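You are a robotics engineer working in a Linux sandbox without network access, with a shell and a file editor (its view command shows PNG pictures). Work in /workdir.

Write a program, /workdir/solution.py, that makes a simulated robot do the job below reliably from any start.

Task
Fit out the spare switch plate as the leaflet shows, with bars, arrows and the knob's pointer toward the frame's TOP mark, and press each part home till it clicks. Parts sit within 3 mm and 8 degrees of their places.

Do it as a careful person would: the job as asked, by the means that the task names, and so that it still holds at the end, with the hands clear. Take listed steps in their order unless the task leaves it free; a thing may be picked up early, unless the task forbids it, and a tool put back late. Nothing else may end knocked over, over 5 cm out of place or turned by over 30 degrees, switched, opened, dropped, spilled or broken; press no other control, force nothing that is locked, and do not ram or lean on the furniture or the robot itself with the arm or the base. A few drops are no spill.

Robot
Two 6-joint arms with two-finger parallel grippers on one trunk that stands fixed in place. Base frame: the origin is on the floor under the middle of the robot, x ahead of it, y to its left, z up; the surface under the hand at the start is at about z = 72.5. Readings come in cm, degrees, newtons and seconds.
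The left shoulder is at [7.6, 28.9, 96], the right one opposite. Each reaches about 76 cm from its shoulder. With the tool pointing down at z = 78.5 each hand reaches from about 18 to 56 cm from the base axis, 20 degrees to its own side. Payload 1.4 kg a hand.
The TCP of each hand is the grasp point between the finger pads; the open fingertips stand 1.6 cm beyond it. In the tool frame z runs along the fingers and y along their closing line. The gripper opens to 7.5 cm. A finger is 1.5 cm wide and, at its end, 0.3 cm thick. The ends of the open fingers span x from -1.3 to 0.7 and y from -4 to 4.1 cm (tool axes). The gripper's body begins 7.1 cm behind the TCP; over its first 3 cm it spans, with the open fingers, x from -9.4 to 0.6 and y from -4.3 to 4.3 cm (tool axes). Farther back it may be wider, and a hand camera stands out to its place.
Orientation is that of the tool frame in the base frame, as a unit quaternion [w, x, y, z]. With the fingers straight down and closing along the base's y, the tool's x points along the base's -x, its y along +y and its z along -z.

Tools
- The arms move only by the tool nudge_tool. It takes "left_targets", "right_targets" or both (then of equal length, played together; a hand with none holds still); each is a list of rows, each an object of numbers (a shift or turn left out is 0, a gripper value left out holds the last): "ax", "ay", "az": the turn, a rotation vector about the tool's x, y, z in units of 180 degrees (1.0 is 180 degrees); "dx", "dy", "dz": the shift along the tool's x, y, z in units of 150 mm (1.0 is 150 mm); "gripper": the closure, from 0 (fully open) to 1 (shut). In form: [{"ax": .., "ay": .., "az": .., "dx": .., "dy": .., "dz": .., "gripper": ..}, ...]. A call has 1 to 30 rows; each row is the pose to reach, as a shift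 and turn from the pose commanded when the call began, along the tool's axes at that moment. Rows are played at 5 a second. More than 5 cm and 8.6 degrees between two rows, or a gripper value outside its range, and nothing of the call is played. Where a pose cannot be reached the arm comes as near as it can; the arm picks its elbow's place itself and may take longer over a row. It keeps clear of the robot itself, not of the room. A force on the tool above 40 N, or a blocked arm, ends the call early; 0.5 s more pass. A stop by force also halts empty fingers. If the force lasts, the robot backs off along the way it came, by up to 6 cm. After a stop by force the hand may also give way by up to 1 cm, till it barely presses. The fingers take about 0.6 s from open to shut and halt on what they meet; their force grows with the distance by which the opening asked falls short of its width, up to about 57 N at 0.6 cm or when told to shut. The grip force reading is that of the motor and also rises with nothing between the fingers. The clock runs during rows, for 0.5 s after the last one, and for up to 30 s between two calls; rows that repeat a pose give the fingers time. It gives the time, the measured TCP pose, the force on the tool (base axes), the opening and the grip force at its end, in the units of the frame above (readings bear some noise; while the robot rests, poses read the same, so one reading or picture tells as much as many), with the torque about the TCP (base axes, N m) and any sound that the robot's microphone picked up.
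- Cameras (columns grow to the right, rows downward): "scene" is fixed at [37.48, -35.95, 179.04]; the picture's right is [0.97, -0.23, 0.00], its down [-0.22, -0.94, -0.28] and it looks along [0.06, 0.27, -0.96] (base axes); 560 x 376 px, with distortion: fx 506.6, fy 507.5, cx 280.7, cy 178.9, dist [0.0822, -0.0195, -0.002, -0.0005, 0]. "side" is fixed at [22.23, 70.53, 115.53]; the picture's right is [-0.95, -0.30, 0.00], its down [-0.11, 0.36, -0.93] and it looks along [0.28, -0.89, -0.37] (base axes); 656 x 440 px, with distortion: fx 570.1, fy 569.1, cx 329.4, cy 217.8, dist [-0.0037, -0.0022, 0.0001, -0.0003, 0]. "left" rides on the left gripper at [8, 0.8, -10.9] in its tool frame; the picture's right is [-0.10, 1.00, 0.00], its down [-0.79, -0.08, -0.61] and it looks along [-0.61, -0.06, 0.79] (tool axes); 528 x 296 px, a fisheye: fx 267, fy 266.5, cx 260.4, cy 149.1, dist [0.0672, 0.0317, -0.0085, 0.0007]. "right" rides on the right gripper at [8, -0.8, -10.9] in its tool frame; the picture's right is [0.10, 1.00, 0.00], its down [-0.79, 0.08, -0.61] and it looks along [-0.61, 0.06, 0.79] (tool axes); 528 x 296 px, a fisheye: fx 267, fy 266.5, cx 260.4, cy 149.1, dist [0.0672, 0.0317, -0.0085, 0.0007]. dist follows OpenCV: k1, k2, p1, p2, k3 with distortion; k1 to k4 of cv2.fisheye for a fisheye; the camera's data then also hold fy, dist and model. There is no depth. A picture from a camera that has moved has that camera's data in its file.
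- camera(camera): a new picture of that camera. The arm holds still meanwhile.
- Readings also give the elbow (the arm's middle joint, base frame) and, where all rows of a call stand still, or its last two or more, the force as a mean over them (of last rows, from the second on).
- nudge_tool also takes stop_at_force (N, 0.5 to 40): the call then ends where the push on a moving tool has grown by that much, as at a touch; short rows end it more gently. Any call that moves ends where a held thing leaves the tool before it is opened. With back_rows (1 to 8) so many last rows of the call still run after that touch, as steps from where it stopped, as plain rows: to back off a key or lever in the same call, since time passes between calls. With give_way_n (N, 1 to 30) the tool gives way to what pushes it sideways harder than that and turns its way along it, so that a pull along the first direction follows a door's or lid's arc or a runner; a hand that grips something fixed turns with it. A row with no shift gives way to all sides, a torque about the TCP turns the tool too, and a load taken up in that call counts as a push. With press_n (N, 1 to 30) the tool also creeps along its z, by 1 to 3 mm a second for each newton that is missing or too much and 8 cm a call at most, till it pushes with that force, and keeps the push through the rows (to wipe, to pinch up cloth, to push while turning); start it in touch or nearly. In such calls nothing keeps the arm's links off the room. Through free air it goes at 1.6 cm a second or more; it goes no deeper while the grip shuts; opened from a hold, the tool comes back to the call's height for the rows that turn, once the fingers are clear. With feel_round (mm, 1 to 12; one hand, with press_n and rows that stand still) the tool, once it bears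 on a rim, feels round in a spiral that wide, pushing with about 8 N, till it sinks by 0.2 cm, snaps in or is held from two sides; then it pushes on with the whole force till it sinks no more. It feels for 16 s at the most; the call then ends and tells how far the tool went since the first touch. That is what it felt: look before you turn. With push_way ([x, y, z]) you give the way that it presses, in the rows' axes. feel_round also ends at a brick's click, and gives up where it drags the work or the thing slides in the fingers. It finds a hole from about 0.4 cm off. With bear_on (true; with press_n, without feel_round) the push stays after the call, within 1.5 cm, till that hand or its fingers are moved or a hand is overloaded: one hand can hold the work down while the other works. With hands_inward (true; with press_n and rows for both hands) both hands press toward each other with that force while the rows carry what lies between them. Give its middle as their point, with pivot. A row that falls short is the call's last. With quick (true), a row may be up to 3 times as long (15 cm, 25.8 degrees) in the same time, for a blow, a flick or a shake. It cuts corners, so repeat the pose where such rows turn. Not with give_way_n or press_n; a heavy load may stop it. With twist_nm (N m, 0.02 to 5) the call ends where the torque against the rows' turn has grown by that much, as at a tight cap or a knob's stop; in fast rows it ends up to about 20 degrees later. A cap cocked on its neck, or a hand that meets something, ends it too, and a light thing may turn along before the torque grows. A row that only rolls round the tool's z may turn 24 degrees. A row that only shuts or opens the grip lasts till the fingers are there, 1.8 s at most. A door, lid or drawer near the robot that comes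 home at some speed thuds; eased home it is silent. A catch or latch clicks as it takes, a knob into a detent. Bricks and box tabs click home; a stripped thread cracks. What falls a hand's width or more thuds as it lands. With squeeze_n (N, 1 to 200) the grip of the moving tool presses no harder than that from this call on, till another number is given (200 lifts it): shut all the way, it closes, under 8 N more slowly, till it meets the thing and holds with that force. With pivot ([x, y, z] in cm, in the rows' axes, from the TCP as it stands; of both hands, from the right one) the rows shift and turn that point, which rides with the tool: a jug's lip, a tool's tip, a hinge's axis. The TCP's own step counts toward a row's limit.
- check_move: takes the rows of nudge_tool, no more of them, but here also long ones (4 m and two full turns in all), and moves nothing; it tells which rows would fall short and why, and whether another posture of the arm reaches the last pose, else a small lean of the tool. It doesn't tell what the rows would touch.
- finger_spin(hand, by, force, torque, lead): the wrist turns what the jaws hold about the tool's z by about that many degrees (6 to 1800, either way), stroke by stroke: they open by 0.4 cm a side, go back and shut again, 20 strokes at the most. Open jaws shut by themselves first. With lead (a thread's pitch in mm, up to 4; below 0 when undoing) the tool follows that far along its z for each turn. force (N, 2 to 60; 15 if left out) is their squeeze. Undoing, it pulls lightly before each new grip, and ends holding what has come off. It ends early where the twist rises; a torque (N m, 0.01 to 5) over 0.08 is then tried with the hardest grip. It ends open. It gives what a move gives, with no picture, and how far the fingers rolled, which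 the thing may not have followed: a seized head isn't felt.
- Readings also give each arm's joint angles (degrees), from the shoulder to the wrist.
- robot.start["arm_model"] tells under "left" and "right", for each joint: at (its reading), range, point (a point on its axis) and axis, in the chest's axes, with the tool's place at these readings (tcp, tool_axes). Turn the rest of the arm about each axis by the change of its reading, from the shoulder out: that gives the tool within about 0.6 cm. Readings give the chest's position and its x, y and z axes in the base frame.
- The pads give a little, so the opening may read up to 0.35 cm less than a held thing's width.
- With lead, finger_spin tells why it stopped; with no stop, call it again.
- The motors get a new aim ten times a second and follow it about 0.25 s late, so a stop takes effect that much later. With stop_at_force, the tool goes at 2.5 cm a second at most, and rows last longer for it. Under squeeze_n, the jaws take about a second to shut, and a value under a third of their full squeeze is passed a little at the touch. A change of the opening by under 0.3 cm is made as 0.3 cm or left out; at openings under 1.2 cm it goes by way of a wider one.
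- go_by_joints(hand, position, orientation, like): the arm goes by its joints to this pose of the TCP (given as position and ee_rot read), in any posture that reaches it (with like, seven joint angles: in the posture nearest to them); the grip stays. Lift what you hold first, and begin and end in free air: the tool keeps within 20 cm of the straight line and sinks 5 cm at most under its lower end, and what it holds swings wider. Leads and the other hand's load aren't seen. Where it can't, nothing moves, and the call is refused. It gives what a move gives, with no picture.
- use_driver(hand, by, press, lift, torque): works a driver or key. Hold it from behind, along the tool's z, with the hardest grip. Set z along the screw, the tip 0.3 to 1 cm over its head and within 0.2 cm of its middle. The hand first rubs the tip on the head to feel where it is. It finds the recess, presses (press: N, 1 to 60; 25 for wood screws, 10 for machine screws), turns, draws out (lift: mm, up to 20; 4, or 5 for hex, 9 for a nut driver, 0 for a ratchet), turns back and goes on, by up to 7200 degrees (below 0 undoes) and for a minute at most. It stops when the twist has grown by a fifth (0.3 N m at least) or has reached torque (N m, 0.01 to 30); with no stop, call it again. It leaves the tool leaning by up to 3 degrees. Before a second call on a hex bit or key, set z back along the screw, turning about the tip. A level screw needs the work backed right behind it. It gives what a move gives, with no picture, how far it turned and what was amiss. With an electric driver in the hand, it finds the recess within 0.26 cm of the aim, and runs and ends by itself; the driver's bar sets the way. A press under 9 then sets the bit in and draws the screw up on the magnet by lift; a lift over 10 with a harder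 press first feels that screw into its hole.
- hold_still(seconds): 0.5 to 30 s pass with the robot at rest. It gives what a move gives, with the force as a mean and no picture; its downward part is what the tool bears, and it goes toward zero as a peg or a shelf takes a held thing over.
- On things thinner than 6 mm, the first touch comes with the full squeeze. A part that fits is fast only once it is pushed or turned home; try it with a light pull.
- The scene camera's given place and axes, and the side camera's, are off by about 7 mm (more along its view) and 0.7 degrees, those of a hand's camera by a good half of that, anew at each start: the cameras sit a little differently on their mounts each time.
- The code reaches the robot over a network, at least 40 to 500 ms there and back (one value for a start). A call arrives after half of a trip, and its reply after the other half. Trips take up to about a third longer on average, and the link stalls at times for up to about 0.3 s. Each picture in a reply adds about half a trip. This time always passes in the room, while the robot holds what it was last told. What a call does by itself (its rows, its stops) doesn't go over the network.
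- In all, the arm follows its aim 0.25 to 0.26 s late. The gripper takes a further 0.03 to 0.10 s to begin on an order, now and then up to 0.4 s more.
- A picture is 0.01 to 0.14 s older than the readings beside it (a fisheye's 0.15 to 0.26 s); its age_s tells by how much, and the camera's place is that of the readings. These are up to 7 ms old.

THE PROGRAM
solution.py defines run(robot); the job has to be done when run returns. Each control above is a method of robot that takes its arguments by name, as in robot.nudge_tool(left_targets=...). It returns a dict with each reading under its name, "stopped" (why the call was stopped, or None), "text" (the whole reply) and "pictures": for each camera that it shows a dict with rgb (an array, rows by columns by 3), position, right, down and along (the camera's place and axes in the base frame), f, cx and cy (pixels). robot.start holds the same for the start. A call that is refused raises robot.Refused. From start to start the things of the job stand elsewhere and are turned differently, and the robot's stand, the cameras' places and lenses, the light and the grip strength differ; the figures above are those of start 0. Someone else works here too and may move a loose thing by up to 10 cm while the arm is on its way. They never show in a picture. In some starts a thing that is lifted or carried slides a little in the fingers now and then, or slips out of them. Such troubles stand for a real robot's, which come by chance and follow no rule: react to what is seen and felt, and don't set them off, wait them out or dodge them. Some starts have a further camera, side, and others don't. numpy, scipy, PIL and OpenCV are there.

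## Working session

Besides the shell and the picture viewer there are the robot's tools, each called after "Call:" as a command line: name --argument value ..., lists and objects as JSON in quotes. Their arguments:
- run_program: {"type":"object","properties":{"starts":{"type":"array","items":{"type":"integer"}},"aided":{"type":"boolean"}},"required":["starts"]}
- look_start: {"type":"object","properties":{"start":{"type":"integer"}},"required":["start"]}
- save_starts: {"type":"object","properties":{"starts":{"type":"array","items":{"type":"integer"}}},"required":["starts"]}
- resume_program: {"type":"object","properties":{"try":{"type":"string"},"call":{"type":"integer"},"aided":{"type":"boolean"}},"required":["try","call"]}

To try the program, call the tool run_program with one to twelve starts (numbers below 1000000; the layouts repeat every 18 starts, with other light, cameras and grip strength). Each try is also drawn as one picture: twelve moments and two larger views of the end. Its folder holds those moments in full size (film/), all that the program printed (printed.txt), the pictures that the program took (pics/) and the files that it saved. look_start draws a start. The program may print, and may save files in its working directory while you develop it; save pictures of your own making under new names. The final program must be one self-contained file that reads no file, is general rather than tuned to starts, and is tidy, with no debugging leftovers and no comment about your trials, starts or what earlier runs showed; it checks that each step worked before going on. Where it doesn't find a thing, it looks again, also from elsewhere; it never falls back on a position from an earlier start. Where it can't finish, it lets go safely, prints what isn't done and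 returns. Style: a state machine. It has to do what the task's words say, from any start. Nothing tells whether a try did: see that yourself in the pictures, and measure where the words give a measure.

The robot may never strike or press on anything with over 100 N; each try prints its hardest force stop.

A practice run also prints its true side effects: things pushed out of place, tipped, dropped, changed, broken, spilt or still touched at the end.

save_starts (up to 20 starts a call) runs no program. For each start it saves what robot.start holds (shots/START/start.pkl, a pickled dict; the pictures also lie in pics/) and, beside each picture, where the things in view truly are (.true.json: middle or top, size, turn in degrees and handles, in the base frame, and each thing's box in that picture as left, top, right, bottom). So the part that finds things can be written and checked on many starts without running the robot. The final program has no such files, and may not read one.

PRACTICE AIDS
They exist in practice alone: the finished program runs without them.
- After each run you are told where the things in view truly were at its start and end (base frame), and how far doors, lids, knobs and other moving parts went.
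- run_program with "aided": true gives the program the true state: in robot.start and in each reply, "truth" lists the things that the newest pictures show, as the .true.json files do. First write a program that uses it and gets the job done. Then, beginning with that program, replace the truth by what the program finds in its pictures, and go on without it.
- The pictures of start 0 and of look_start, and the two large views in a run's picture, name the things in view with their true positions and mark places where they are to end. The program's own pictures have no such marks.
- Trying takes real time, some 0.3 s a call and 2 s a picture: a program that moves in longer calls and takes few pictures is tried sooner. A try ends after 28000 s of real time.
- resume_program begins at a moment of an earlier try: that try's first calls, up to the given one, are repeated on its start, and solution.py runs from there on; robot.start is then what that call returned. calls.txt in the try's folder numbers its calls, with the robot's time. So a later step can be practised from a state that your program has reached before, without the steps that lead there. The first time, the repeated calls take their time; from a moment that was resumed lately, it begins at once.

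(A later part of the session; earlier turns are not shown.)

```bash
cd /workdir; cat src/p5b.py; cat x/rec.py off.py mo.py
```

```text
# ---------------------------------------------------------------- grips and plans

def thinned(points, cell):
    return points[np.unique((points / cell).round(), axis=0, return_index=True)[1]]


class Relief:
    """The heights of the things on the table, on a fine grid."""
    CORNER, CELL, SIZE = np.array([10.0, -70.0]), 0.1, np.array([760, 1400])
    TIPS = np.vstack([FINGER.corners, thinned(FINGER.edge[FINGER.edge[:, 2] > -2.5], 0.7), thinned(FINGER.edge[FINGER.edge[:, 2] < -2.5], 2)])
    BULK = np.vstack([HAND.corners, thinned(np.vstack([HAND.edge, HAND.spots]), 2.5)])
    BULK = BULK[BULK[:, 2] > -15]

    def __init__(self, bodies):
        self.heights, self.maps = np.full(self.SIZE, TABLE, np.float32), {}
        for corners in sorted((xf(T, corners) for shape, T in bodies for corners, _ in shape.solids), key=lambda c: c[:, 2].max()):
            cells = ((corners[:, :2] - self.CORNER) / self.CELL).round().astype(np.int32)
            cv2.fillConvexPoly(self.heights, cv2.convexHull(cells[:, ::-1].copy()), corners[:, 2].max())

    def under(self, points, margin):
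        """The greatest height within a margin round each point."""
        if margin not in self.maps:
            self.maps[margin] = cv2.dilate(self.heights, np.ones((2 * round(margin / self.CELL) + 1,) * 2, np.uint8))
        i, j = np.moveaxis(np.clip((points[..., :2] - self.CORNER) / self.CELL + 0.5, 0, self.SIZE - 1).astype(int), -1, 0)
        return self.maps[margin][i, j]

    def gap(self, points, margin):
        return (points[..., 2] - self.under(points, margin)).min(-1)

    def tool_gap(self, tools, openings, margin):
        """How far the gripper could sink from each of these poses."""
        gaps = [self.gap(xf(tools, self.BULK), margin + 1.0)]
        for s in (1, -1):
            finger = tools.copy()
            finger[:, :3, 3] += tools[:, :3, 1] * np.reshape(openings, (-1, 1)) * s / 2
            gaps.append(self.gap(xf(finger, self.TIPS * (1, s, 1)), margin))
        return np.min(gaps, axis=0)

    def free_spots(self, count=3):
        """Places near the robot with room round them, the best first."""
        room = cv2.distanceTransform((self.heights < TABLE + 0.2).astype(np.uint8), cv2.DIST_L2, 3) * self.CELL
        spots = np.mgrid[29:47:1.0, -36:37:1.0].reshape(2, -1).T
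        worth = np.minimum(room[tuple(((spots - self.CORNER) / self.CELL).astype(int).T)], 9)
        worth -= 0.1 * np.abs(spots[:, 1]) + 0.15 * np.abs(spots[:, 0] - 35)
        chosen = []
        for _ in range(count):
            chosen.append(spots[worth.argmax()])
            worth[np.linalg.norm(spots - chosen[-1], axis=1) < 12] = -np.inf
        return np.c_[chosen, np.full(count, TABLE)]


Handle = collections.namedtuple('Handle', 'closing width points bites cost')
Pick = collections.namedtuple('Pick', 'hand tool grip width')
X, Y, Z = np.eye(3)
RIM = (BODY + FACE) / 2
ROLLS = np.arange(-180, 180, 7.5)
SIDES = (1, -1)


def round_handles(width, z, bites, cost):
    return [Handle(turn('z', angle)[:3, 0], width, [(0, 0, z)], bites, cost) for angle in range(0, 180, 15)]


def rail_handle(side, lean):
    """A pinch of the cover's long rail so shallow that the inner finger stays above the modules."""
    closing = np.array([0, side * np.cos(np.radians(lean)), -np.sin(np.radians(lean))])
    width = closing @ (0, side * 2.12, -0.6)
    return Handle(closing, width, [(x, side * 2.33, 0.6) + closing * width / 2 for x in (-1.2, 0, 1.2)], (0.3,), 0.02 * abs(lean - 12))


def across(z, bite, cost, offsets=(0,)):
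    return Handle(Z, z, [(x, y, z / 2) for x in (-0.25, 0.25) for y in offsets], (bite,), cost)


NARROW = [Handle(Y, 4.47, [(x, 0, RIM) for x in (-0.35, 0, 0.35)], (0.5, 0.9), 0), Handle(X, 2.16, [(0, 0, RIM)], (0.8,), 0.3),
          Handle(Y, 3.76, [(0, 0, 0.7)], (0.7,), 0.5), Handle(Y, 3.76, [(x, 0, 0.4) for x in (-0.4, 0.4)], (0.3,), 2.5)]
WIDE = [Handle(Y, 4.47, [(x, 0, RIM) for x in (-1, 0, 1)], (0.8,), 0), Handle(X, 4.41, [(0, y, RIM) for y in (-1, 0, 1)], (0.8,), 0.1),
        Handle(Y, 3.76, [(0, 0, 0.7)], (0.7,), 0.5), Handle(X, 4.02, [(0, 0, 0.7)], (0.7,), 0.5)]
HANDLES = {
    'socket': WIDE, 'regulator': WIDE,
    'switch': NARROW + [across(BOSS, 0.6, 0.5), across(BOSS, 0.3, 2.5, (-1.2, 1.2))],
    'blank': NARROW + [across(FACE, 0.6, 0.5), across(FACE, 0.3, 2.5, (-1.2, 1.2))],
    'cover': [rail_handle(side, lean) for side in (1, -1) for lean in (0, 8, 16, 24, 32)],
    'rocker': [Handle(Y, 4.4, [(0, 0, 0.5)], (0.1, 0.3), 0), Handle(X, 2.1, [(0, y, 0.5) for y in (-1.3, 0, 1.3)], (0.1, 0.3), 0.2)],
    'guard': [Handle(Y, 0.52, [(0, 0, 1.55)], (0.2, 0.4), 0)] + round_handles(4.0, 0.8, (0.45,), 1.0),
    'knob': round_handles(2.36, 0.9, (0.45,), 0) + round_handles(2.36, 1.15, (0.25,), 2) + [across(1.48, 0.7, 0.5)],
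}


class Grips:
    """Ways to hold a thing: tool poses in its axes, with widths and costs. Along a row they roll about the closing line."""

    def __init__(self, poses, widths, costs):
        self.poses = np.array(poses)
        self.widths, self.costs = [np.broadcast_to(np.reshape(values, (len(poses), -1)), self.poses.shape[:2]) for values in (widths, costs)]


@functools.lru_cache(None)
def grips_of(name):
    shape, rows = SHAPES[name], []
    for closing, width, points, bites, cost in HANDLES[kind(name)]:
        for point, bite, sign in itertools.product(points, bites, (1, -1)):
            poses = pose(align(Y, sign * closing), point) @ turn('y', ROLLS) @ shift(-0.05, 0, bite - TIP)
            skin = np.vstack([Relief.BULK] + [(Relief.TIPS + (0, width / 2 + 0.1, 0)) * (1, s, 1) for s in (1, -1)])
            clear = shape.depth(xf(poses, skin).reshape(-1, 3)).reshape(len(poses), -1).min(1) > 0
            off_centre = np.linalg.norm(np.subtract(point, np.mean(points, axis=0)))
            rows.append((poses, width, np.where(clear, cost + 0.2 * off_centre + 0.5 * (max(bites) - bite), np.inf)))
    return Grips(*zip(*rows))


def leaning(costs):
    """Costs of setting down, where a thing may be let go at a slant from which it falls onto its foot."""
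    return np.min([np.roll(costs, k, axis=-1) + 0.3 * k * k for k in range(-2, 3)], axis=0)


class Plan:
    """The cheapest way of a part to its seat, by way of set-downs on the table where it needs them."""
    MOVE, PLAY = 3.0, 1.3

    def __init__(self, rig, name, things):
        self.rig, self.name, self.shape, self.grips = rig, name, SHAPES[name], grips_of(name)
        self.around = Relief([(SHAPES[other], T) for other, T in things.items() if other != name])
        self.seat = seat_of(name, things)
        rests = (self.shape.rests[:, None] @ self.shape.twins).reshape(-1, 4, 4)
        rests = rests[np.unique(rests[:, 2].round(2) + 0.0, axis=0, return_index=True)[1]][:0 if name == 'cover' else None]
        yaws = turn('z', np.arange(0, 360, 30))
        self.stops = (pose(p=self.around.free_spots())[:, None, None] @ yaws[:, None] @ rests).reshape(-1, 4, 4)
        seating = self.MOVE + self.seating(self.grips).min((1, 2))
        self.onward = seating
        efforts = self.efforts(self.stops, self.grips, self.around)
        setting = leaning(efforts)
        for _ in range(3):
            self.to_go = (efforts + self.grips.costs + self.onward[:, None]).min((0, 2, 3))
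            self.onward = np.minimum(seating, self.MOVE + (setting + self.to_go[:, None, None]).min(1, initial=np.inf))
        self.everything = Relief([(SHAPES[other], T) for other, T in things.items()])

    def efforts(self, places, grips, relief, play=PLAY, margin=0.3, least=0.12):
        """For each hand, place of the part and grip: what it costs to be there, infinite where the hand cannot."""
        tools = places[:, None, None] @ grips.poses
        costs = np.full((len(SHOULDERS),) + tools.shape[:3], np.inf)
        index = np.argwhere((tools[..., 2, 2] < -0.55) & np.isfinite(grips.costs))
        tools, widths = tools[tuple(index.T)], grips.widths[tuple(index.T[1:])]
        slack = np.array([leeway(self.rig.joints(hand, tools)) for hand in SHOULDERS])
        keep = (slack.max(0) > 3) & clear_of_stand(tools)
        index, tools, slack = index[keep], tools[keep], slack[:, keep]
        gap = relief.tool_gap(tools, np.minimum(widths[keep] + play, 7.5), margin)
        tilt, pitch = np.degrees(np.arccos(np.minimum(-tools[:, 2, 2], 1))), np.degrees(np.arcsin(-tools[:, 2, 0]))
        cost = (tilt / 35) ** 2 + (np.maximum(pitch, 0) / 40) ** 2 + 3 * np.maximum(0.45 - gap, 0) + np.maximum(14 - slack, 0) ** 2 / 60
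        costs[(slice(None), *index.T)] = np.where((slack > 3) & (gap > least), cost, np.inf)
        return costs

    def seating(self, grips, least=0.02):
        """The costs of seating the part, for each hand, side that it comes from, turn that leaves it alike, and grip."""
        fit, twins = FITS[kind(self.name)], self.shape.twins
        deepest = self.efforts(self.seat @ shift(z=fit.short) @ twins, grips, self.around, 0.4, 0, least)
        costs = np.stack([deepest + self.efforts(self.seat @ shift(z=-1.0) @ way_in(self.name, side)[0] @ twins, grips, self.around, 0, 0, least)
                          for side in SIDES], 1)
        if self.name == 'cover':
            gripped = (twins[:, None, None] @ grips.poses @ shift(z=TIP))[..., 1, 3]
            costs = np.where(np.multiply.outer(SIDES, gripped) < 0, costs, np.inf)
        return costs

    def first_grip(self, T, shunned=()):
        """The best Pick of the part where it lies, or None. It may meet the part askew, for the fingers turn it as they shut."""
        swivels = np.outer([0, 1, -1, 2, -2], [0, 0, 0, 0, 0, 0.2])
        stretches = RANDOM.normal(size=(300, 6)) * [0.15, 0.15, 0.15, 0.05, 0.05, 0.25]
        pivot = shift(*xf(T, self.shape.centre))
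        for twists in (swivels, stretches):
            places = pivot @ twist(twists) @ inv(pivot) @ T
            costs = self.efforts(places, self.grips, self.everything) + self.grips.costs + self.onward[:, None]
            costs += np.linalg.norm(twists * [4, 4, 4, 20, 20, 10], axis=1)[:, None, None] * max(1, self.shape.radius / 5)
            for pick in shunned:
                alike = ((places[:, None, None] @ self.grips.poses) * pick.tool)[..., :3, :3].sum((-1, -2)) > 2.9
                costs[list(SHOULDERS).index(pick.hand)] += 2.5 * alike
            h, k, m, a = np.unravel_index(costs.argmin(), costs.shape)
            if np.isfinite(costs.min()):
                return Pick(list(SHOULDERS)[h], places[k] @ self.grips.poses[m, a], self.grips.poses[m, a], self.grips.widths[m, a])

    def destination(self, hand, grip, width, may_seat=True):
        """The poses that take the part in this grip into its seat; or else its one pose on the table; or none."""
        h, rolls = list(SHOULDERS).index(hand), np.arange(-2, 3)
        seating = self.seating(Grips([[grip]], width, 0), -0.15)[h, :, :, 0, 0]
        if may_seat and np.isfinite(seating.min()):
            side, twin = np.unravel_index(seating.argmin(), seating.shape)
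            return self.seat @ way_in(self.name, SIDES[side]) @ self.shape.twins[twin]
        rolled = grip @ shift(z=TIP - 0.6) @ turn('y', 7.5 * rolls) @ shift(z=0.6 - TIP)
        costs = self.efforts(self.stops, Grips([rolled], width, 0), self.around, least=-0.4)[h, :, 0]
        costs += 0.3 * rolls ** 2 + np.minimum(self.to_go, 50)[:, None]
        if np.isfinite(costs.min(initial=np.inf)):
            k, a = np.unravel_index(costs.argmin(), costs.shape)
            T = self.stops[k] @ rolled[a] @ inv(grip)
            return [shift(z=TABLE - xf(T, self.shape.corners)[:, 2].min()) @ T]
        return []

import pickle, time, os
np.set_printoptions(precision=2,suppress=True,linewidth=200)
S6=np.array([1,1,1,57.3,57.3,57.3])
def flush():
    rc=[l for l in LOG if l[0]=='recheck']
    if rc: print('    recheck',' '.join(f'{l[1]}:{l[2]}/{l[3]}' for l in sorted(rc,key=lambda l:l[2])[:4]))
    for l in LOG:
        if l[0]!='recheck': print('   ',*l)
    LOG.clear()
def say(*a): flush(); print(*a)
class Recorder:
    """dev only"""
    def __init__(s,robot): s.r=robot; s.start=robot.start; s.Refused=robot.Refused; s.n=0; s.log=[]; s.t=robot.start['t']
    def __getattr__(s,n):
        def call(**kw):
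            r=getattr(s.r,n)(**kw); s.n+=1; s.log.append((n,kw,{k:v for k,v in r.items() if k!='pictures'})); s.t=r.get('t',s.t)
            odd={k:v for k,v in r.items() if k not in('t','pictures','text','stopped') and not k.startswith(('left_','right_','chest')) and 'joints allow' not in k}
            if odd and n!='camera': LOG.append(('ODD',s.n,odd))
            return r
        return call
    def save(s): pickle.dump(s.log,open('rec.pkl','wb'))
def bright(img): return (np.clip(img[...,::-1]/255*1.4,0,1)**.75*255).astype(np.uint8)
def overlay(view,items,scale=2):
    im=cv2.resize(bright(view.image),None,fx=scale,fy=scale,interpolation=cv2.INTER_CUBIC); scene=[(s,inv(view.T)@T) for s,T in items]
    for i,(sh,T) in enumerate(scene):
        idx,n=visible_edges(view,scene,i,.3)
        for u in view.project(xf(T,sh.edge[idx])): cv2.circle(im,tuple(np.round(((u+.5)*scale-.5)*8).astype(int)),5,(0,255,0) if i==0 else (0,0,255),-1,cv2.LINE_AA,3)
    return im
_refine=Bench.refine
def refine(s,arm,view,bodies,*a,**k):
    g=_refine(s,arm,view,bodies,*a,**k); cv2.imwrite(f'o{s.robot.n:04d}.jpg',overlay(view,[(b.shape,b.T) for b in bodies])[:470,150:900]); return g
Bench.refine=refine
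_hv=Bench.hand_view
def hand_view(s,arm): s.last=_hv(s,arm); return s.last
Bench.hand_view=hand_view
_mh=Bench.measure_held
def measure_held(s):
    try: return _mh(s)
    finally: cv2.imwrite(f'o{s.robot.n:04d}.jpg',overlay(s.last,[(SHAPES[s.held.name],s.held.arm.tool@s.held.T)])[:470,150:900])
Bench.measure_held=measure_held
def keep(job,state):
    b=job.bench; h=b.held and (b.held.arm.hand,)+tuple(b.held[1:]); os.makedirs('st',exist_ok=True)
    pickle.dump(dict(things=b.things,seated=b.seated,tc=b.table_colours,se=b.scene_error,rig=b.rig.__dict__,held=h,aims={k:a.aim for k,a in b.arms.items()},n=b.robot.n,state=state,
        name=job.name,arm=job.arm and job.arm.hand,way=job.way,counts=job.counts,shunned=[tuple(p) for p in job.shunned]),open(f'st/{b.robot.n}.pkl','wb'))
def restore(job,path):
    d=pickle.load(open(path,'rb')); b=job.bench; b.things.update(d['things']); b.seated,b.table_colours,b.scene_error=d['seated'],d['tc'],d['se']; b.rig.__dict__.update(d['rig'])
    h=d['held']; b.held=h and Held(b.arms[h[0]],*h[1:]); b.robot.n=d['n']
    for k,a in b.arms.items(): a.aim=d['aims'][k]
    job.name,job.arm,job.way,job.counts,job.shunned=d['name'],b.arms.get(d['arm']),d['way'],d['counts'],[Pick(*p) for p in d['shunned']]
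    if job.name and h: job.plan=Plan(b.rig,job.name,b.things)
    return getattr(job,d['state'])
def werr(A,B):
    """B relative to A in world axes"""
    return np.r_[B[:3,3]-A[:3,3],np.degrees(rotvec(B[:3,:3]@A[:3,:3].T))]
class Stop(Exception): pass
CFG={}
def traced(name):
    f=getattr(Job,name)
    def g(s):
        say(f'[{s.bench.robot.n} t={s.bench.robot.t:.0f} cpu={time.process_time():.0f}] {s.name} {name}'); keep(s,name)
        if name=='recover':
            CFG['troubles']=CFG.get('troubles',99)-1
            if CFG['troubles']<0: raise Stop
        if (s.name,name)==CFG.get('until') or s.counts[name]>CFG.get('repeat',99): raise Stop
        try: return f(s)
        finally: flush()
    g.__name__=name; setattr(Job,name,g)
for _n in [n for n in vars(Job) if n[0]!='_' and callable(getattr(Job,n)) and getattr(Job,n).__code__.co_argcount==1 and not isinstance(vars(Job)[n],property)]: traced(_n)
def run(robot):
    robot=Recorder(robot); job=Job(robot)
    try: job.run(restore(job,'/workdir/runs/%s/st/%d.pkl'%CFG['resume']) if 'resume' in CFG else job.calibrate)
    except Stop: say('STOPPED')
    finally: flush(); robot.save()
"""offline replay: job,state=load('015',114)"""
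import glob,json,os,sys,pickle
for f in sorted(glob.glob('/workdir/src/p*.py'))+['/workdir/x/rec.py']: exec(compile(open(f).read(),f,'exec'))
os.makedirs('/tmp/off',exist_ok=True); os.chdir('/tmp/off')
def load_pic(f):
    d=json.load(open(f[:-4]+'.json')); d['rgb']=cv2.imread(f)[...,::-1].copy(); return d
class Offline:
    class Refused(Exception): pass
    def __init__(s,run,n):
        s.dir=glob.glob(f'/workdir/runs/{run}*')[0]; s.log=pickle.load(open(s.dir+'/rec.pkl','rb'))
        s.base=min(int(os.path.basename(f)[:-4]) for f in glob.glob(s.dir+'/st/*.pkl'))
        cams=[i for i,e in enumerate(s.log) if e[0]=='camera']; files=sorted(glob.glob(s.dir+'/pics/*.png'),key=lambda f:int(os.path.basename(f).split('_')[0]))[-len(cams):]
        s.files=dict(zip(cams,files)); s.k=n-s.base; s.start=next(e[2] for e in s.log[:s.k][::-1]+s.log if 'left_position' in e[2])
    def nudge_tool(s,**kw):
        if s.k>=len(s.log): raise Stop
        if s.log[s.k][0]!='camera': s.k+=1
        return next(e[2] for e in s.log[:s.k][::-1] if 'left_position' in e[2])
    def camera(s,camera):
        while s.log[s.k][0]!='camera': s.k+=1
        s.k+=1; assert s.log[s.k-1][1]['camera']==camera; return {'pictures':{camera:load_pic(s.files[s.k-1])}}
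def load(run,n):
    r=Offline(run,n); job=Job(Recorder(r)); return job,restore(job,f'{r.dir}/st/{n}.pkl')
def at(run,n):
    """job ready to take the picture of call n"""
    d=glob.glob(f'/workdir/runs/{run}*')[0]; m=max(k for k in (int(os.path.basename(f)[:-4]) for f in glob.glob(d+'/st/*.pkl')) if k<n)
    job,_=load(run,m); r=job.bench.robot.r; r.k=n-1-r.base; job.bench.robot.n=n-1
    for a in job.bench.arms.values(): a.note(next(e[2] for e in r.log[:r.k][::-1]+[(0,0,r.start)] if 'left_position' in e[2])); a.aim=a.q
    return job,job.bench,job.bench.arms.get(r.log[r.k][1]['camera'])
def show(view,items,f='/workdir/v/o.jpg'): cv2.imwrite(f,overlay(view,items))
import sys,glob,cv2,numpy as np
d=glob.glob(f'runs/{sys.argv[1]}*')[0]; ims=[]
for a in sys.argv[2:]:
    if a[0]=='p':
        f=sorted(glob.glob(f'{d}/pics/*{a[1:]}_*.png'))[0]; im=cv2.imread(f); im=(np.clip(im/255*1.4,0,1)**.75*255).astype(np.uint8); im=cv2.resize(im,None,fx=2,fy=2,interpolation=cv2.INTER_CUBIC)[:470,150:900]
    else: im=cv2.imread(f'{d}/o{int(a):04d}.jpg')
    if im is None: print('no',a); continue
    im=cv2.resize(im,(600,376),interpolation=cv2.INTER_AREA); cv2.putText(im,a,(5,22),0,.7,(0,255,255),2); ims.append(im)
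while len(ims)%2 and len(ims)>1: ims.append(ims[0]*0)
cv2.imwrite('v/mo.jpg',np.vstack([np.hstack(ims[i:i+2]) for i in range(0,len(ims),2)]))
```

```bash
cd /workdir; cat src/p6.py
```

```text
# ---------------------------------------------------------------- what stands where

DOWN = turn('y', 180)
PARKED = [np.array([58.0, 0, 103, 74, 0, 0]), np.array([90.0, 0, 103, 74, 0, 0])]
SEATED = sigmas(0.04, 0.04, 0.04, 0.3, 0.3, 0.4)
LOOSE = sigmas(0.15, 0.15, 0.4, 3, 3, 3)
PRESS = 30.0
Held = collections.namedtuple('Held', 'arm name T width')


def clear_of_stand(T):
    """Whether the gripper keeps away from the shelf that the robot stands on."""
    corners = xf(T, HAND.corners)
    return ((corners[..., 0] > 18) | (corners[..., 2] > 97)).all(-1)


class Bench:
    """The robot's two arms, and the poses of the things as its cameras last showed them."""

    def __init__(self, robot):
        self.robot, self.rig = robot, Rig()
        self.arms = {hand: Arm(robot, self.rig, hand) for hand in SHOULDERS}
        self.things, self.seated, self.table_colours = {}, [], {}
        self.held, self.scene_error = None, np.eye(4)

    def relief(self, *but):
        return Relief([(SHAPES[name], T) for name, T in self.things.items() if name not in but])

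    def middle(self, name):
        return xf(self.things[name], SHAPES[name].centre)

    # moving through free air

    def route(self, arm, q):
        """Dense postures to a posture: up, over the things by the joints, and down."""
        poses, relief = self.rig.tool(arm.hand, np.linspace(arm.aim, q, 80)), self.relief()
        gap = np.minimum(relief.tool_gap(poses, 7.5, 1.5), relief.tool_gap(poses, 2.5, 1.5))
        if self.held and self.held.arm is arm:
            gap = np.minimum(gap, relief.gap(xf(poses @ self.held.T, thinned(SHAPES[self.held.name].edge, 0.5)), 1.5))
        steps = np.arange(len(poses))
        lift = np.max(1.3 - gap - 0.1 * np.maximum(np.abs(steps - steps[:, None]) - 8, 0), axis=1, initial=0)
        over = pose(p=lift[:, None] * UP) @ poses
        return np.vstack([arm.straight(poses[0], over[0]), self.rig.joints(arm.hand, over), arm.straight(over[-1], poses[-1])])

    def go(self, arm, q, opening=None):
        path = paced(arm.hand, self.route(arm, q), 2.2 if self.held else 3.0, 7.5)
        arm.play(np.vstack([path, q, q]), opening)

    def park(self, arm, k=0):
        q = PARKED[k] * [np.sign(SHOULDERS[arm.hand][1]), 1, 1, 1, 1, 1]
        if np.abs(q - arm.aim).max() > 5:
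            self.go(arm, q)

    def travel(self, arm, q, opening=None):
        """Takes an arm to a posture, after the other arm has made way."""
        for other in self.arms.values():
            if other is not arm and other.aim[0] * np.sign(SHOULDERS[other.hand][1]) < 45:
                self.park(other)
        self.go(arm, q, opening)

    def viewpoint(self, point, arms, distance=19.0, heading=None, steepness=60):
        """The arm and the posture from which a hand camera has the best view of a point."""
        yaw, pitch, offset, away = np.array(list(itertools.product(range(-135, 136, 15), range(-30, 51, 10), (0, 8),
                                                                   distance + np.arange(0, 40, 3)))).T
        options, relief = [], self.relief()
        for arm in arms:
            tools = turn('z', yaw) @ turn('y', -pitch) @ DOWN
            cameras = tools @ self.rig.errors(arm.hand)[2]
            sight = (cameras @ turn('x', offset))[:, :3, 2]
            tools[:, :3, 3] = point - sight * away[:, None] - cameras[:, :3, 3]
            q = self.rig.joints(arm.hand, tools)
            cost = away + 0.15 * np.abs(np.degrees(np.arcsin(-sight[:, 2])) - steepness) + 0.01 * np.abs(q - arm.aim).sum(1)
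            if heading is not None:
                cost += 0.2 * np.abs(yaw - heading)
            good = np.flatnonzero((leeway(q) > 6) & clear_of_stand(tools) & (tools[:, 2, 3] > TABLE + 6.5))
            good = good[relief.tool_gap(tools[good], 7.5, 1.5) > 2]
            options += [(cost[k], arm, q[k]) for k in good]
        if not options:
            raise Trouble('no hand camera can see the place')
        return min(options, key=lambda option: option[0])[1:]

    def fingertips(self, point, opening):
        """The arm, the tool's pose and its point of touch that are best for pressing on a point."""
        yaw, pitch = np.array(list(itertools.product(range(0, 360, 15), (-32, -24, -16, -8, 8, 16, 24, 32, 40)))).T
        touches = np.c_[np.where(pitch > 0, 0.65, -0.55), 0 * pitch, np.full(len(pitch), TIP)]
        tools = pose(p=point) @ turn('z', yaw) @ turn('y', -pitch) @ DOWN @ pose(p=-touches)
        gaps, options = self.relief().tool_gap(shift(z=0.5) @ tools, opening, 0.4), []
        for arm, k in itertools.product(self.arms.values(), np.flatnonzero((gaps > 0.2) & clear_of_stand(tools))):
            q = self.rig.joints(arm.hand, tools[k])
            aim = pushing(arm.hand, q, touches[k], -PRESS * UP)
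            slack = leeway(np.array([q, aim, self.rig.joints(arm.hand, shift(z=4) @ tools[k])])).min()
            cost = (pitch[k] / 25) ** 2 + np.abs(aim - q)[3:].sum() / 15 + max(16 - slack, 0) ** 2 / 40 + 5 * max(0.45 - gaps[k], 0)
            options += [(cost + 0.01 * np.abs(q - arm.aim).sum(), arm, tools[k], touches[k])] * int(slack > 3)
        if not options:
            raise Trouble('no hand can press there')
        return min(options, key=lambda option: option[0])[1:]

    # looking

    def picture(self, camera):
        return View(self.robot.camera(camera=camera)['pictures'][camera])

    def sort_colours(self, camera, view):
        if camera not in self.table_colours:
            self.table_colours[camera] = view.table_colour()
        view.sort_colours(self.table_colours[camera])

    def scene_view(self):
        view = self.picture('scene')
        view.T = view.T @ self.scene_error
        for hand, arm in self.arms.items():
            for shape, T in gripper(arm.tool, 7.5) + list(zip(LINKS, links(hand, arm.q))):
                view.hidden |= view.outline(shape, T, 8)
        self.sort_colours('scene', view)
        return view

    def level_scene(self, view):
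        """Corrects the scene camera's pose by the things that lie flat in its picture."""
        given = view.T
        bodies = {name: Body(SHAPES[name], T, ON_TABLE) for name, T in self.things.items()}
        fit(view, list(bodies.values()), sigmas(0.5, 0.5, 1.0, 0.5, 0.5, 0.5), (2.5, 2, 1.5, 1.5))
        self.scene_error = self.scene_error @ inv(given) @ view.T
        self.things.update({name: body.T for name, body in bodies.items()})

    def recheck(self, view):
        """Forgets the loose things that the scene camera plainly shows to be gone."""
        for name in set(self.things) - {'frame', *self.seated}:
            shape, T = SHAPES[name], self.things[name]
            if view.shows(view.pixels(xf(T, shape.corners)), 8).all():
                value, now = best_turn(view, backdrop(view, self.things, name)[0], shape, T, ON_TABLE)
                LOG.append(('recheck', name, round(float(value), 2), round(float(apart(T, now)[0]), 2)))
                if value < FOUND - 0.1 or apart(T, now)[0] > 1:
                    del self.things[name]

    def hand_view(self, arm):
        """A picture of a hand camera, at the pose that the rig expects, with the gripper masked."""
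        view = self.picture(arm.hand)
        self.rig.move_on(arm.hand, arm.q)
        view.T, _, view.prior = self.rig.expect(functools.partial(self.rig.camera, arm.hand, arm.q))
        for shape, T in fingers(arm.tool, arm.opening):
            view.hidden |= view.outline(shape, T, 3)
        view.hidden[int(0.79 * view.size[1]):] = 1
        self.sort_colours(arm.hand, view)
        return view

    def anchors(self, but=None):
        """The frame and what sits in it."""
        return {name: Body(SHAPES[name], self.things[name], None if name == 'frame' else SEATED)
                for name in ['frame'] + self.seated if name != but}

    def refine(self, arm, view, bodies, reaches=(5, 3, 2, 1.5), guess=None):
        """Fits the hand camera and the bodies together; the rig learns from it if their edges were found."""
        information = fit(view, bodies, view.prior, reaches, guess)
        points = sum(body.points for body in bodies)
        good = points > 30 and sum(body.match * body.points for body in bodies) > 0.5 * points
        if good:
            self.rig.learn(functools.partial(self.rig.camera, arm.hand, arm.q), view.T, information)
        return good

    def measure_mount(self, arm):
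        """Finds how the hand camera sits on the tool, from the outline of the fingers."""
        def model(x):
            return self.rig.errors(arm.hand, x)[2]

        for opening, reaches in ((7.5, (14, 10, 6, 4, 3, 2, 2)), (2.0, (7, 5, 3, 2, 2)), (4.5, (5, 3, 2, 2))):
            arm.grip(opening)
            view = self.picture(arm.hand)
            view.T, _, prior = self.rig.expect(model)
            body = Body(FingerOutline(arm.opening), np.eye(4))
            information = fit(view, [body], prior, reaches)
            if body.match > 0.5:
                self.rig.learn(model, view.T, information)

    def sight_frame(self, arm, heading, steepness):
        """Looks at the frame, to learn the arm's errors. Tells whether it was seen."""
        frame = self.things['frame']
        self.travel(*self.viewpoint(frame[:3, 3] + FRAME_TOP * UP, [arm], 22.0, heading, steepness), 7.5)
        view = self.hand_view(arm)
        body, expected, tries = Body(SHAPES['frame'], frame), view.T, []
        while len(tries) < 5 and body.match < 0.75:
            fit(view, [body], view.prior, (4, 3, 2, 1.5), frame @ inv(seek(view, [], body, expected, view.prior)) @ expected)
            tries.append((body.match, view.T))
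            view.T = expected
        match, camera = max(tries, key=lambda entry: entry[0])
        return match > 0.68 and self.refine(arm, view, [body], (2, 1.5), camera)

    def observe(self, arm, name, afresh):
        """Measures a loose thing, where it is taken to be, with a hand camera. Tells whether it is there.

        Afresh, it may also lie on another side or prove to be one of the things that look like it.
        """
        view, shape, middle = self.hand_view(arm), SHAPES[name], self.middle(name)
        others, odds = backdrop(view, self.things, name)
        T = seek(view, others, Body(shape, self.things[name]), shift(*middle), sigmas(0.5, 0.5, 0.003, 0.02, 0.02, 18 / shape.radius))
        options = [(*best_turn(view, others, shape, T, ON_TABLE), name)]
        if afresh:
            group = next(group for group in SEARCH_ORDER if name in group)
            options += [(*identify(view, other, middle[:2], self.things, others, odds, True), other)
                        for other in group if other not in self.seated]
        value, T, found = max(options, key=lambda option: option[0])
        LOG.append(('observe', name, [(o[2], round(float(o[0]), 2)) for o in options]))
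        del self.things[name]
        if value > FOUND:
            body = Body(SHAPES[found], T, ON_TABLE)
            self.refine(arm, view, [body] + list(self.anchors().values()), (4, 3, 2, 1.5))
            self.things[found] = body.T
        return name in self.things

    def measure_held(self):
        """Measures how the held thing sits in the fingers. Gives how far its corners lie from where they were thought to."""
        arm, name, before, _ = self.held
        view, shape, tries = self.hand_view(arm), SHAPES[name], []
        for spread in (1, 2.5):
            prior = sigmas(*np.multiply([0.3, 0.12, 0.3, 2.5, 5, 2.5], spread))
            T = seek(view, [], Body(shape, arm.tool @ before), arm.tool @ shift(z=1), prior)
            tries.append(best_turn(view, [], shape, T, prior, axes=arm.tool[:3, :3], held=True))
            if tries[-1][0] > FOUND + 0.15:
                break
        value, T = max(tries, key=lambda entry: entry[0])
        LOG.append(('held', [round(float(t[0]), 2) for t in tries], between(before, inv(arm.tool) @ T) * [1, 1, 1, 57.3, 57.3, 57.3], arm.opening))
        if value < FOUND - 0.15:
            raise Trouble('it is not to be seen in the fingers')
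        self.held = self.held._replace(T=inv(arm.tool) @ T)
        return np.linalg.norm(xf(self.held.T, shape.corners) - xf(before, shape.corners), axis=1).mean()

    def watch(self, arm):
        """Measures the held thing and the frame against each other. Gives the shares of their edges that were found."""
        view, anchors = self.hand_view(arm), self.anchors()
        body = Body(SHAPES[self.held.name], arm.tool @ self.held.T, sigmas(0.08, 0.08, 0.08, 1, 1, 1), held=True)
        good = self.refine(arm, view, [body] + list(anchors.values()), (4, 3, 2, 1.5))
        self.held = self.held._replace(T=self.rig.errors(arm.hand)[2] @ inv(view.T) @ body.T)
        LOG.append(('watch', good, round(float(body.match), 2), body.points, [(n, round(float(b.match), 2), b.points) for n, b in anchors.items() if b.points]))
        return good and body.match > 0.6

    def inspect(self, arm, name):
        """Measures a part that has been let go in its place, against the frame. Tells whether it is there."""
        view, shape, anchors = self.hand_view(arm), SHAPES[name], list(self.anchors(name).values())
        self.refine(arm, view, anchors)
        view.T, _, view.prior = self.rig.expect(functools.partial(self.rig.camera, arm.hand, arm.q))
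        T = seek(view, anchors, Body(shape, self.things[name]), shift(*self.middle(name)), LOOSE)
        body = Body(shape, T, LOOSE)
        self.refine(arm, view, [body] + anchors, (3, 2, 1.5))
        value = merit(view, [body] + anchors, body)
        LOG.append(('inspect', name, round(float(value), 2), round(float(body.match), 2), body.points, between(seat_of(name, self.things), body.T) * [1, 1, 1, 57.3, 57.3, 57.3]))
        self.things[name] = body.T
        return body.match > 0.6
```

```bash
cd /workdir; cat src/p7.py
```

```text
# ---------------------------------------------------------------- the job

class Job:
    """The state machine. Each state is a method that gives the next one."""
    PATIENCE = 10

    def __init__(self, robot):
        self.bench = Bench(robot)
        self.rig, self.things = self.bench.rig, self.bench.things
        self.name = self.arm = self.plan = self.way = None
        self.counts, self.shunned = collections.Counter(), []

    def run(self, state):
        while state:
            try:
                self.counts[state.__name__] += 1
                state = state() if self.counts[state.__name__] <= self.PATIENCE else self.finish()
            except (Trouble, self.bench.robot.Refused) as trouble:
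                print(f'{self.name or "setting up"}: {trouble}')
                state = self.recover

    def find_all(self, parking):
        for arm in self.bench.arms.values():
            self.bench.park(arm, parking)
        view = self.bench.scene_view()
        self.bench.recheck(view)
        locate(view, THINGS, self.things, any_side=self.name is not None)
        return view

    def let_go(self, play):
        arm, name, T, width = self.bench.held
        arm.relax()
        self.things[name], self.bench.held = arm.tool @ T, None
        arm.grip(max(width + play, 1.3))
        arm.line(shift(z=4.5) @ arm.aimed, step=1.2)

    # the states

    def calibrate(self):
        """Finds the things, and learns the errors of both arms from the frame."""
        bench = self.bench
        for arm in bench.arms.values():
            bench.measure_mount(arm)
        view = self.find_all(1 - self.counts['calibrate'] % 2)
        if 'frame' not in self.things:
            raise Trouble('the frame is not to be seen')
        bench.level_scene(view)
        for hand, arm in bench.arms.items():
            side = np.sign(SHOULDERS[hand][1])
            if sum(bench.sight_frame(arm, side * heading, steep) for heading, steep in ((-80, 50), (-20, 60), (30, 70), (-40, 35))) < 2:
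                del self.things['frame']
                raise Trouble(f'the {hand} camera does not find the frame')
        return self.choose

    def choose(self):
        """Takes the leaflet's next part."""
        self.name = next((name for name in LEAFLET if name not in self.bench.seated), None)
        self.counts, self.shunned = collections.Counter(), []
        return self.survey if self.name else self.finish

    def survey(self):
        """Looks over the table, and searches for whatever is no longer where it was."""
        self.bench.recheck(self.bench.scene_view())
        if set(THINGS) - set(self.things):
            self.find_all(0)
        if self.name not in self.things:
            self.find_all(1)
        return self.look if self.name in self.things else self.sweep

    def sweep(self):
        """Searches the table with the hand cameras."""
        bench = self.bench
        for y, x in [(y, x) for k, y in enumerate(range(-45, 46, 18)) for x in (32, 50, 68)[::(-1) ** k]]:
            arm, q = bench.viewpoint(np.array([x, y, TABLE]), bench.arms.values(), 27.0)
            bench.travel(arm, q, 7.5)
            locate(bench.hand_view(arm), THINGS, self.things, (x - 11, x + 11, y - 11, y + 11), True)
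            if self.name in self.things:
                return self.look
        raise Trouble('it is not to be found')

    def look(self):
        """Measures the part from close by."""
        arm, q = self.bench.viewpoint(self.bench.middle(self.name), self.bench.arms.values())
        self.bench.travel(arm, q, 7.5)
        if self.bench.observe(arm, self.name, True):
            return self.grasp
        return self.sweep if self.counts['survey'] % 3 == 0 else self.survey

    def grasp(self):
        """Takes the part in the grip that leads best to its seat."""
        bench, name, before = self.bench, self.name, self.things[self.name]
        self.plan = Plan(self.rig, name, self.things)
        pick = self.plan.first_grip(before, self.shunned)
        if pick is None:
            raise Trouble('no hand can take it')
        arm = self.arm = bench.arms[pick.hand]
        LOG.append(('pick', pick.hand, pick.width, self.rig.joints(pick.hand, pick.tool), xf(pick.grip, (0, 0, TIP)), pick.grip[:3, 2]))
        bench.travel(arm, self.rig.joints(pick.hand, shift(z=4.5) @ pick.tool), 7.5)
        if not bench.observe(arm, name, False):
            self.shunned.append(pick)
            return self.survey
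        if not np.less(apart(before, self.things[name]), (1.0, 8)).all():
            return self.look
        tool = self.things[name] @ inv(before) @ pick.tool
        arm.grip(pick.width + Plan.PLAY + 0.3)
        arm.line(shift(z=-0.15) @ tool, step=1.0)
        if apart(arm.tool, tool)[0] > 0.25:
            arm.line(arm.aimed @ inv(arm.tool) @ tool)
        miss = (inv(arm.tool) @ tool)[:3, 3]
        self.shunned.append(pick)
        if np.linalg.norm(miss) > 0.6:
            raise Trouble('the fingers do not get round it')
        arm.grip(0)
        LOG.append(('gripped', miss, arm.opening))
        if not -0.45 < arm.opening - pick.width < 0.3:
            arm.grip(max(arm.opening, pick.width) + Plan.PLAY)
            raise Trouble('the fingers did not shut on it as they should')
        del self.things[name]
        bench.held = Held(arm, name, pose(p=miss * (1, 0, 1)) @ inv(pick.grip), arm.opening)
        arm.line(shift(z=4.5) @ arm.aimed, step=1.0)
        self.shunned.pop()
        return self.carry

    def carry(self):
        """Sees how the part sits in the fingers, and takes it to its seat or to where it is to be gripped anew."""
        bench, arm = self.bench, self.arm
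        bench.measure_held()
        self.way = self.plan.destination(arm.hand, inv(bench.held.T), bench.held.width, self.counts['insert'] % 5 < 4)
        if not len(self.way):
            raise Trouble('it can be put down nowhere')
        bench.travel(arm, self.rig.joints(arm.hand, shift(z=2.0) @ self.way[0] @ inv(bench.held.T)))
        if bench.measure_held() > 0.4:
            return self.carry
        return self.insert if len(self.way) > 1 else self.set_down

    def set_down(self):
        """Puts the part on the table."""
        tool, shape = self.way[0] @ inv(self.bench.held.T), SHAPES[self.name]
        self.arm.line(shift(z=0.8) @ tool, step=1.0)
        self.arm.line(shift(z=-0.6) @ tool, step=0.4)
        self.let_go(Plan.PLAY)
        self.things[self.name] = at_rest(shape, self.things[self.name])
        self.shunned = []
        return self.look

    def insert(self):
        """Steers the part over its seat, and slides it in."""
        bench, arm, fit = self.bench, self.arm, FITS[kind(self.name)]
        bench.watch(arm)
        arm.settle(self.way[0] @ inv(bench.held.T))
        if not bench.watch(arm):
            return self.carry
        seat = seat_of(self.name, self.things)
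        LOG.append(('hover', between(self.way[0], arm.tool @ bench.held.T) * [1, 1, 1, 57.3, 57.3, 57.3]))
        arm.line(*self.way[1:] @ inv(bench.held.T), step=0.35)
        LOG.append(('in', between(seat, arm.tool @ bench.held.T) * [1, 1, 1, 57.3, 57.3, 57.3], arm.reply[arm.hand + '_contact_force']))
        if fit.short < 0.5 and arm.press(bench.held.T[:3, 3], PRESS):
            self.let_go(0.6)
            return self.check
        bench.watch(arm)
        height = (inv(seat) @ arm.tool @ bench.held.T)[2, 3]
        LOG.append(('seen', between(seat, arm.tool @ bench.held.T) * [1, 1, 1, 57.3, 57.3, 57.3]))
        if height < max(0.5 * fit.depth, fit.short + 0.1):
            self.let_go(0.6)
            return self.press
        arm.line(shift(z=2.5) @ arm.tool, step=0.8)
        return self.carry

    def press(self):
        """Presses the part home with the fingertips."""
        bench, name, fit = self.bench, self.name, FITS[kind(self.name)]
        spot = fit.spots[(self.counts['press'] - 1) % len(fit.spots)]
        seen, self.things[name] = self.things[name], seat_of(name, self.things)
        arm, tool, touch = bench.fingertips(xf(self.things[name], spot), fit.opening)
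        self.arm, self.things[name] = arm, seen
        LOG.append(('tips', arm.hand, self.rig.joints(arm.hand, tool)))
        bench.travel(arm, self.rig.joints(arm.hand, shift(z=4.0) @ tool), 4.5)
        if not bench.inspect(arm, name):
            return self.check
        arm.grip(fit.opening)
        arm.line(shift(z=-0.3) @ tool, step=0.8)
        arm.press(touch, PRESS)
        arm.line(shift(z=4.0) @ tool, step=1.2)
        return self.check

    def check(self):
        """Sees whether the part sits in its place."""
        bench, name = self.bench, self.name
        seat = seat_of(name, self.things)
        self.arm.grip(7.5)
        there = bench.inspect(self.arm, name)
        if not there:
            self.arm, q = bench.viewpoint(bench.middle(name), bench.arms.values())
            bench.travel(self.arm, q, 7.5)
            there = bench.inspect(self.arm, name)
        if not there:
            del self.things[name]
            return self.survey
        seat = min(seat @ SHAPES[name].twins, key=lambda T: apart(T, self.things[name])[1])
        off = between(seat, self.things[name])
        if np.hypot(*off[:2]) > 0.3 or np.degrees(np.linalg.norm(off[3:])) > 8:
            return self.grasp
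        if off[2] > 0.15:
            return self.press
        self.things[name] = seat
        bench.seated.append(name)
        return self.choose

    def recover(self):
        """Gets clear after a step that failed."""
        bench = self.bench
        if bench.held and bench.held.arm.opening < min(bench.held.width - 0.3, 0.25):
            bench.held = None
        for arm in bench.arms.values():
            if arm.tool[2, 3] < TABLE + 9:
                arm.line(shift(z=4.0) @ arm.aimed, step=1.0)
        return self.carry if bench.held else self.survey if self.name else self.calibrate

    def finish(self):
        """Lets go, takes the hands clear, and tells what is not done."""
        for arm in self.bench.arms.values():
            self.bench.park(arm)
        left = [name for name in LEAFLET if name not in self.bench.seated]
        print('Not fitted: ' + ', '.join(left) if left else 'The switch plate is fitted out.')


def run(robot):
    job = Job(robot)
    job.run(job.calibrate)
```

View /workdir/start0/pics/000_scene.png

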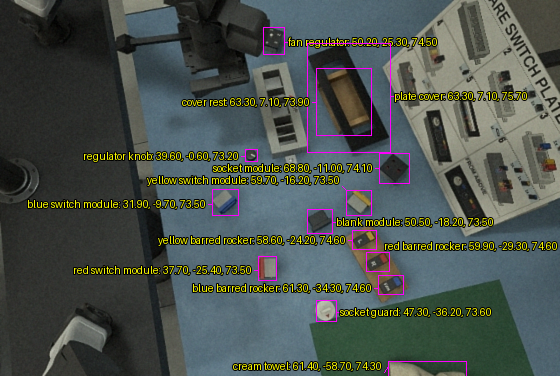

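```bash
cd /workdir; ls runs; cut -c1-220 runs/015_start0/printed.txt | sed -n '1,200p'; cat t14.py
```

```text
002_start0
003_start0
004_start0
005_start12
006_start0
007_start0
007_start12
007_start7
008_start0
009_start0
010_start0
011_start0
012_start0
013_start0
014_start0
015_start0
[0 t=0 cpu=1] None calibrate
    full rest 0.911002442247049
    frame 0.8828268731452161
    full board 0.8321332542800903
    guard 0.9148240151735433
    blue switch 0.8829840685301972
    blue rocker 0.7717193645564262
    yellow switch 0.7917436421462578
    yellow rocker 0.6953430338892074
    red switch 0.8988677347483627
    red rocker 0.7246011049482558
    socket 0.8749600441640782
    regulator 0.9836509907876957
    blank 0.7109530569925503
    knob 0.9602262939725602
[32 t=55 cpu=7] None choose
[32 t=55 cpu=7] socket survey
    recheck yellow rocker:0.69/0.01 red rocker:0.7/0.01 blank:0.72/0.03 blue rocker:0.79/0.02
[33 t=55 cpu=8] socket look
    observe socket [('socket', 0.69), ('socket', 0.68), ('regulator', 0.34), ('blank', 0.35), ('knob', 0.1)]
[35 t=58 cpu=9] socket grasp
    pick right 4.47 [ 13.35  78.3   37.22  22.93  15.67 -12.94] [-0.6  -0.    2.25] [-0.71 -0.   -0.71]
    observe socket [('socket', 0.81)]
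    gripped [ 0.    0.18 -0.04] 4.47
[42 t=70 cpu=10] socket carry
    held [0.72] [-0.    0.07  0.32  0.56 -0.09 -1.35] 4.47
    held [0.71] [ 0.01 -0.   -0.02  0.21 -0.32  0.3 ] 4.47
[45 t=74 cpu=10] socket insert
    watch True 0.91 94 [('frame', 0.66, 163)]
    watch True 0.9 124 [('frame', 0.7, 195)]
    hover [ 0.06 -0.44 -0.4  -0.77 -0.73  0.97]
    in [-0.35 -0.11  0.77  0.57  0.32 -0.05] [0.3, 2.1, 0.7]
    watch True 0.88 50 [('frame', 0.8, 270)]
    seen [-0.03  0.03  0.93  0.79 -0.13 -0.67]
[53 t=86 cpu=11] socket press
    tips left [-20.32  49.71  76.44  44.1    0.42  -5.15]
    inspect socket 0.91 0.87 174 [-0.05  0.03  0.19  0.4   0.41  0.05]
    press 3.0 [47.83 16.08 77.3 ] [-7.8, 2.6, 3.6] 0
    press 6.0 [47.84 16.09 77.27] [6.6, -2.3, 5.5] 0
    press 9.0 [47.8  16.06 77.18] [-2.8, -0.1, 8.3] 0
    press 12.0 [47.75 15.98 77.12] [3.8, -1.4, 12.0] 0
    press 15.0 [47.71 15.97 77.05] [0.2, -0.8, 14.0] 0
    ODD 65 {'heard': 'snap'}
    press 18.0 [47.67 15.91 76.92] [-4.6, 0.9, 17.5] 0
    press 21.0 [47.67 15.89 76.89] [2.5, 0.8, 20.3] 0
    press 24.0 [47.66 16.09 76.76] [0.8, -1.2, 23.5] 0
    press 27.0 [47.49 16.14 76.61] [1.1, 0.8, 24.8] 0
    press 30.0 [47.43 16.15 76.4 ] [1.2, -0.7, 28.9] 0
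[71 t=113 cpu=11] socket check
    inspect socket 0.93 0.89 176 [-0.01  0.07  0.04  0.85  0.26  0.12]
[73 t=115 cpu=12] socket choose
[73 t=115 cpu=12] regulator survey
    recheck blank:0.71/0.01 yellow rocker:0.71/0.02 blue rocker:0.74/0.03 red rocker:0.74/0.02
[74 t=115 cpu=12] regulator look
    observe regulator [('regulator', 0.89), ('regulator', 0.89), ('blank', 0.2), ('knob', 0.24)]
[76 t=117 cpu=13] regulator grasp
    pick left 4.47 [ -1.11  54.09  76.3   47.85  -0.33 -58.84] [0.05 0.   1.99] [-0.  0. -1.]
    observe regulator [('regulator', 0.92)]
    gripped [-0.03  0.1   0.15] 4.42
[82 t=128 cpu=14] regulator carry
    held [0.88] [ 0.   -0.03 -0.01 -0.26  0.27 -0.73] 4.42
    held [0.73] [ 0.01  0.07 -0.02  1.19 -0.11  0.62] 4.42
[85 t=134 cpu=15] regulator insert
    watch True 0.95 182 [('frame', 0.92, 189), ('socket', 0.96, 48)]
    watch True 0.9 188 [('frame', 0.89, 214), ('socket', 0.85, 67)]
    hover [ 0.   -0.05 -0.39 -0.26  0.04 -0.32]
    in [ 0.18  0.02  0.3  -0.28 -0.74 -0.13] [-8.1, 4.8, 0.0]
    watch True 0.89 113 [('frame', 0.89, 249), ('socket', 0.85, 81)]
    seen [ 0.06  0.01  0.29 -0.52 -0.79 -0.17]
[93 t=146 cpu=15] regulator press
    tips left [-31.07  54.44  67.13  52.41  -6.85  58.76]
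    inspect regulator 0.95 0.92 196 [-0.08  0.03  0.2  -0.07  0.92  0.21]
    press 3.0 [47.39  8.84 77.31] [3.8, -1.9, 0.9] 0
    press 6.0 [47.31  8.81 77.2 ] [0.5, 0.5, 4.2] 0
    press 9.0 [47.3   8.8  77.12] [2.5, 0.0, 9.2] 0
    press 12.0 [47.22  8.77 77.04] [-5.7, 4.1, 11.3] 0
    press 15.0 [47.24  8.77 76.98] [3.0, -0.1, 13.5] 0
    press 18.0 [47.27  8.88 76.91] [4.1, -2.7, 15.6] 0
    ODD 104 {'heard': 'snap'}
    press 21.0 [47.25  8.83 76.8 ] [2.3, -0.4, 20.7] 0
    press 24.0 [47.23  8.87 76.71] [-0.7, 0.7, 22.8] 0
    press 27.0 [47.01  8.95 76.52] [2.4, -0.9, 24.3] 0
    press 30.0 [46.92  8.92 76.28] [0.1, 0.5, 27.9] 0
[109 t=164 cpu=15] regulator check
    inspect regulator 0.95 0.92 197 [-0.05  0.03  0.08  0.11  0.68  0.63]
[111 t=165 cpu=16] regulator choose
[111 t=165 cpu=16] blue switch survey
    recheck yellow rocker:0.68/0.02 blank:0.72/0.01 red rocker:0.72/0.01 blue rocker:0.76/0.03
[112 t=165 cpu=16] blue switch look
    observe blue switch [('blue switch', 0.85), ('blue switch', 0.85), ('blue rocker', 0.52)]
[114 t=168 cpu=17] blue switch grasp
    pick right 4.47 [ 21.05  37.66 115.4   34.58  41.35 -97.94] [-0.03  0.    2.4 ] [ 0.71  0.   -0.71]
    observe blue switch [('blue switch', 0.86)]
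blue switch: the fingers do not get round it
[120 t=187 cpu=18] blue switch recover
[121 t=188 cpu=18] blue switch survey
    recheck yellow rocker:0.68/0.01 red rocker:0.72/0.02 blue rocker:0.76/0.01 yellow switch:0.8/0.01
[122 t=188 cpu=18] blue switch look
    observe blue switch [('blue switch', 0.76), ('blue switch', 0.76), ('blue rocker', 0.53)]
[124 t=191 cpu=19] blue switch grasp
    pick right 4.47 [  27.51   36.06  113.65   38.97   25.71 -104.65] [0.06 0.   2.49] [ 0.87  0.   -0.5 ]
    observe blue switch [('blue switch', 0.84)]
    gripped [-0.09 -0.13 -0.22] 4.39
[131 t=202 cpu=20] blue switch carry
    held [0.64, 0.64] [ 0.12 -0.04 -0.33 -1.33  0.37 -0.93] 4.39
    held [0.81] [-0.04  0.04  0.15  1.15 -1.22  0.5 ] 4.39
[134 t=208 cpu=20] blue switch set_down
[139 t=214 cpu=20] blue switch look
    observe blue switch [('blue switch', 0.53), ('blue switch', 0.5), ('blue rocker', 0.21)]
[141 t=216 cpu=21] blue switch grasp
    pick left 4.47 [-51.7   47.66  88.54  41.82  -0.17   6.04] [-0.05 -0.    1.89] [ 0.  0. -1.]
    observe blue switch [('blue switch', 0.45)]
[144 t=229 cpu=22] blue switch survey
    recheck yellow rocker:0.67/0.0 blank:0.68/0.01 red rocker:0.69/0.01 yellow rocker:0.71/0.03
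    blue switch 0.7717974332887299
[147 t=235 cpu=23] blue switch look
    observe blue switch [('blue switch', 0.46), ('blue switch', 0.43), ('blue rocker', 0.17)]
[149 t=241 cpu=23] blue switch sweep
    blue switch 0.7585291650141059
[164 t=263 cpu=24] blue switch look
STOPPED
exec(open('/workdir/off.py').read())
job,b,arm=at('015',117); name='blue switch'
view=b.hand_view(arm); shape=SHAPES[name]; others,odds=backdrop(view,b.things,name)
print('camera sd',np.sqrt(np.diag(np.linalg.inv(view.prior)))*S6)
T=seek(view,others,Body(shape,b.things[name]),shift(*b.middle(name)),sigmas(.5,.5,.003,.02,.02,18/shape.radius)); print('seek',werr(b.things[name],T))
v,T2=best_turn(view,others,shape,T,ON_TABLE); print(v,werr(T,T2))
body=Body(shape,T2,ON_TABLE); c=view.T
for reaches in ((4,),(4,3),(4,3,2,1.5)):
    view.T=c; body=Body(shape,T2,ON_TABLE); an=b.anchors(); fit(view,[body]+list(an.values()),view.prior,reaches); print(between(c,view.T)*S6,werr(T2,body.T),body.match,[(n,a.match,a.points) for n,a in an.items()])
for n in (141,144,149):
    job,b,arm=at('015',n); view=b.hand_view(arm); others,odds=backdrop(view,b.things,name)
    T=seek(view,others,Body(shape,b.things[name]),shift(*b.middle(name)),sigmas(.5,.5,.003,.02,.02,18/shape.radius)); body=Body(shape,T,ON_TABLE); fit(view,others+[body],view.prior/4,(4,2.5,1.5)); print(n,body.match,body.points,judge(view,others+[body],body))
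    px=view.pixels(xf(body.T,np.array([[0,0,BOSS],[.9,0,1.2],[-.9,0,1.2],[0,4,0],[0,-4,0]]))).round().astype(int); t=view.tones[px[:,1],px[:,0]]; print(np.c_[t.mean(1),t[:,0]-t[:,2],t[:,1]-(t[:,0]+t[:,2])/2], view.image[px[:,1],px[:,0]])
```

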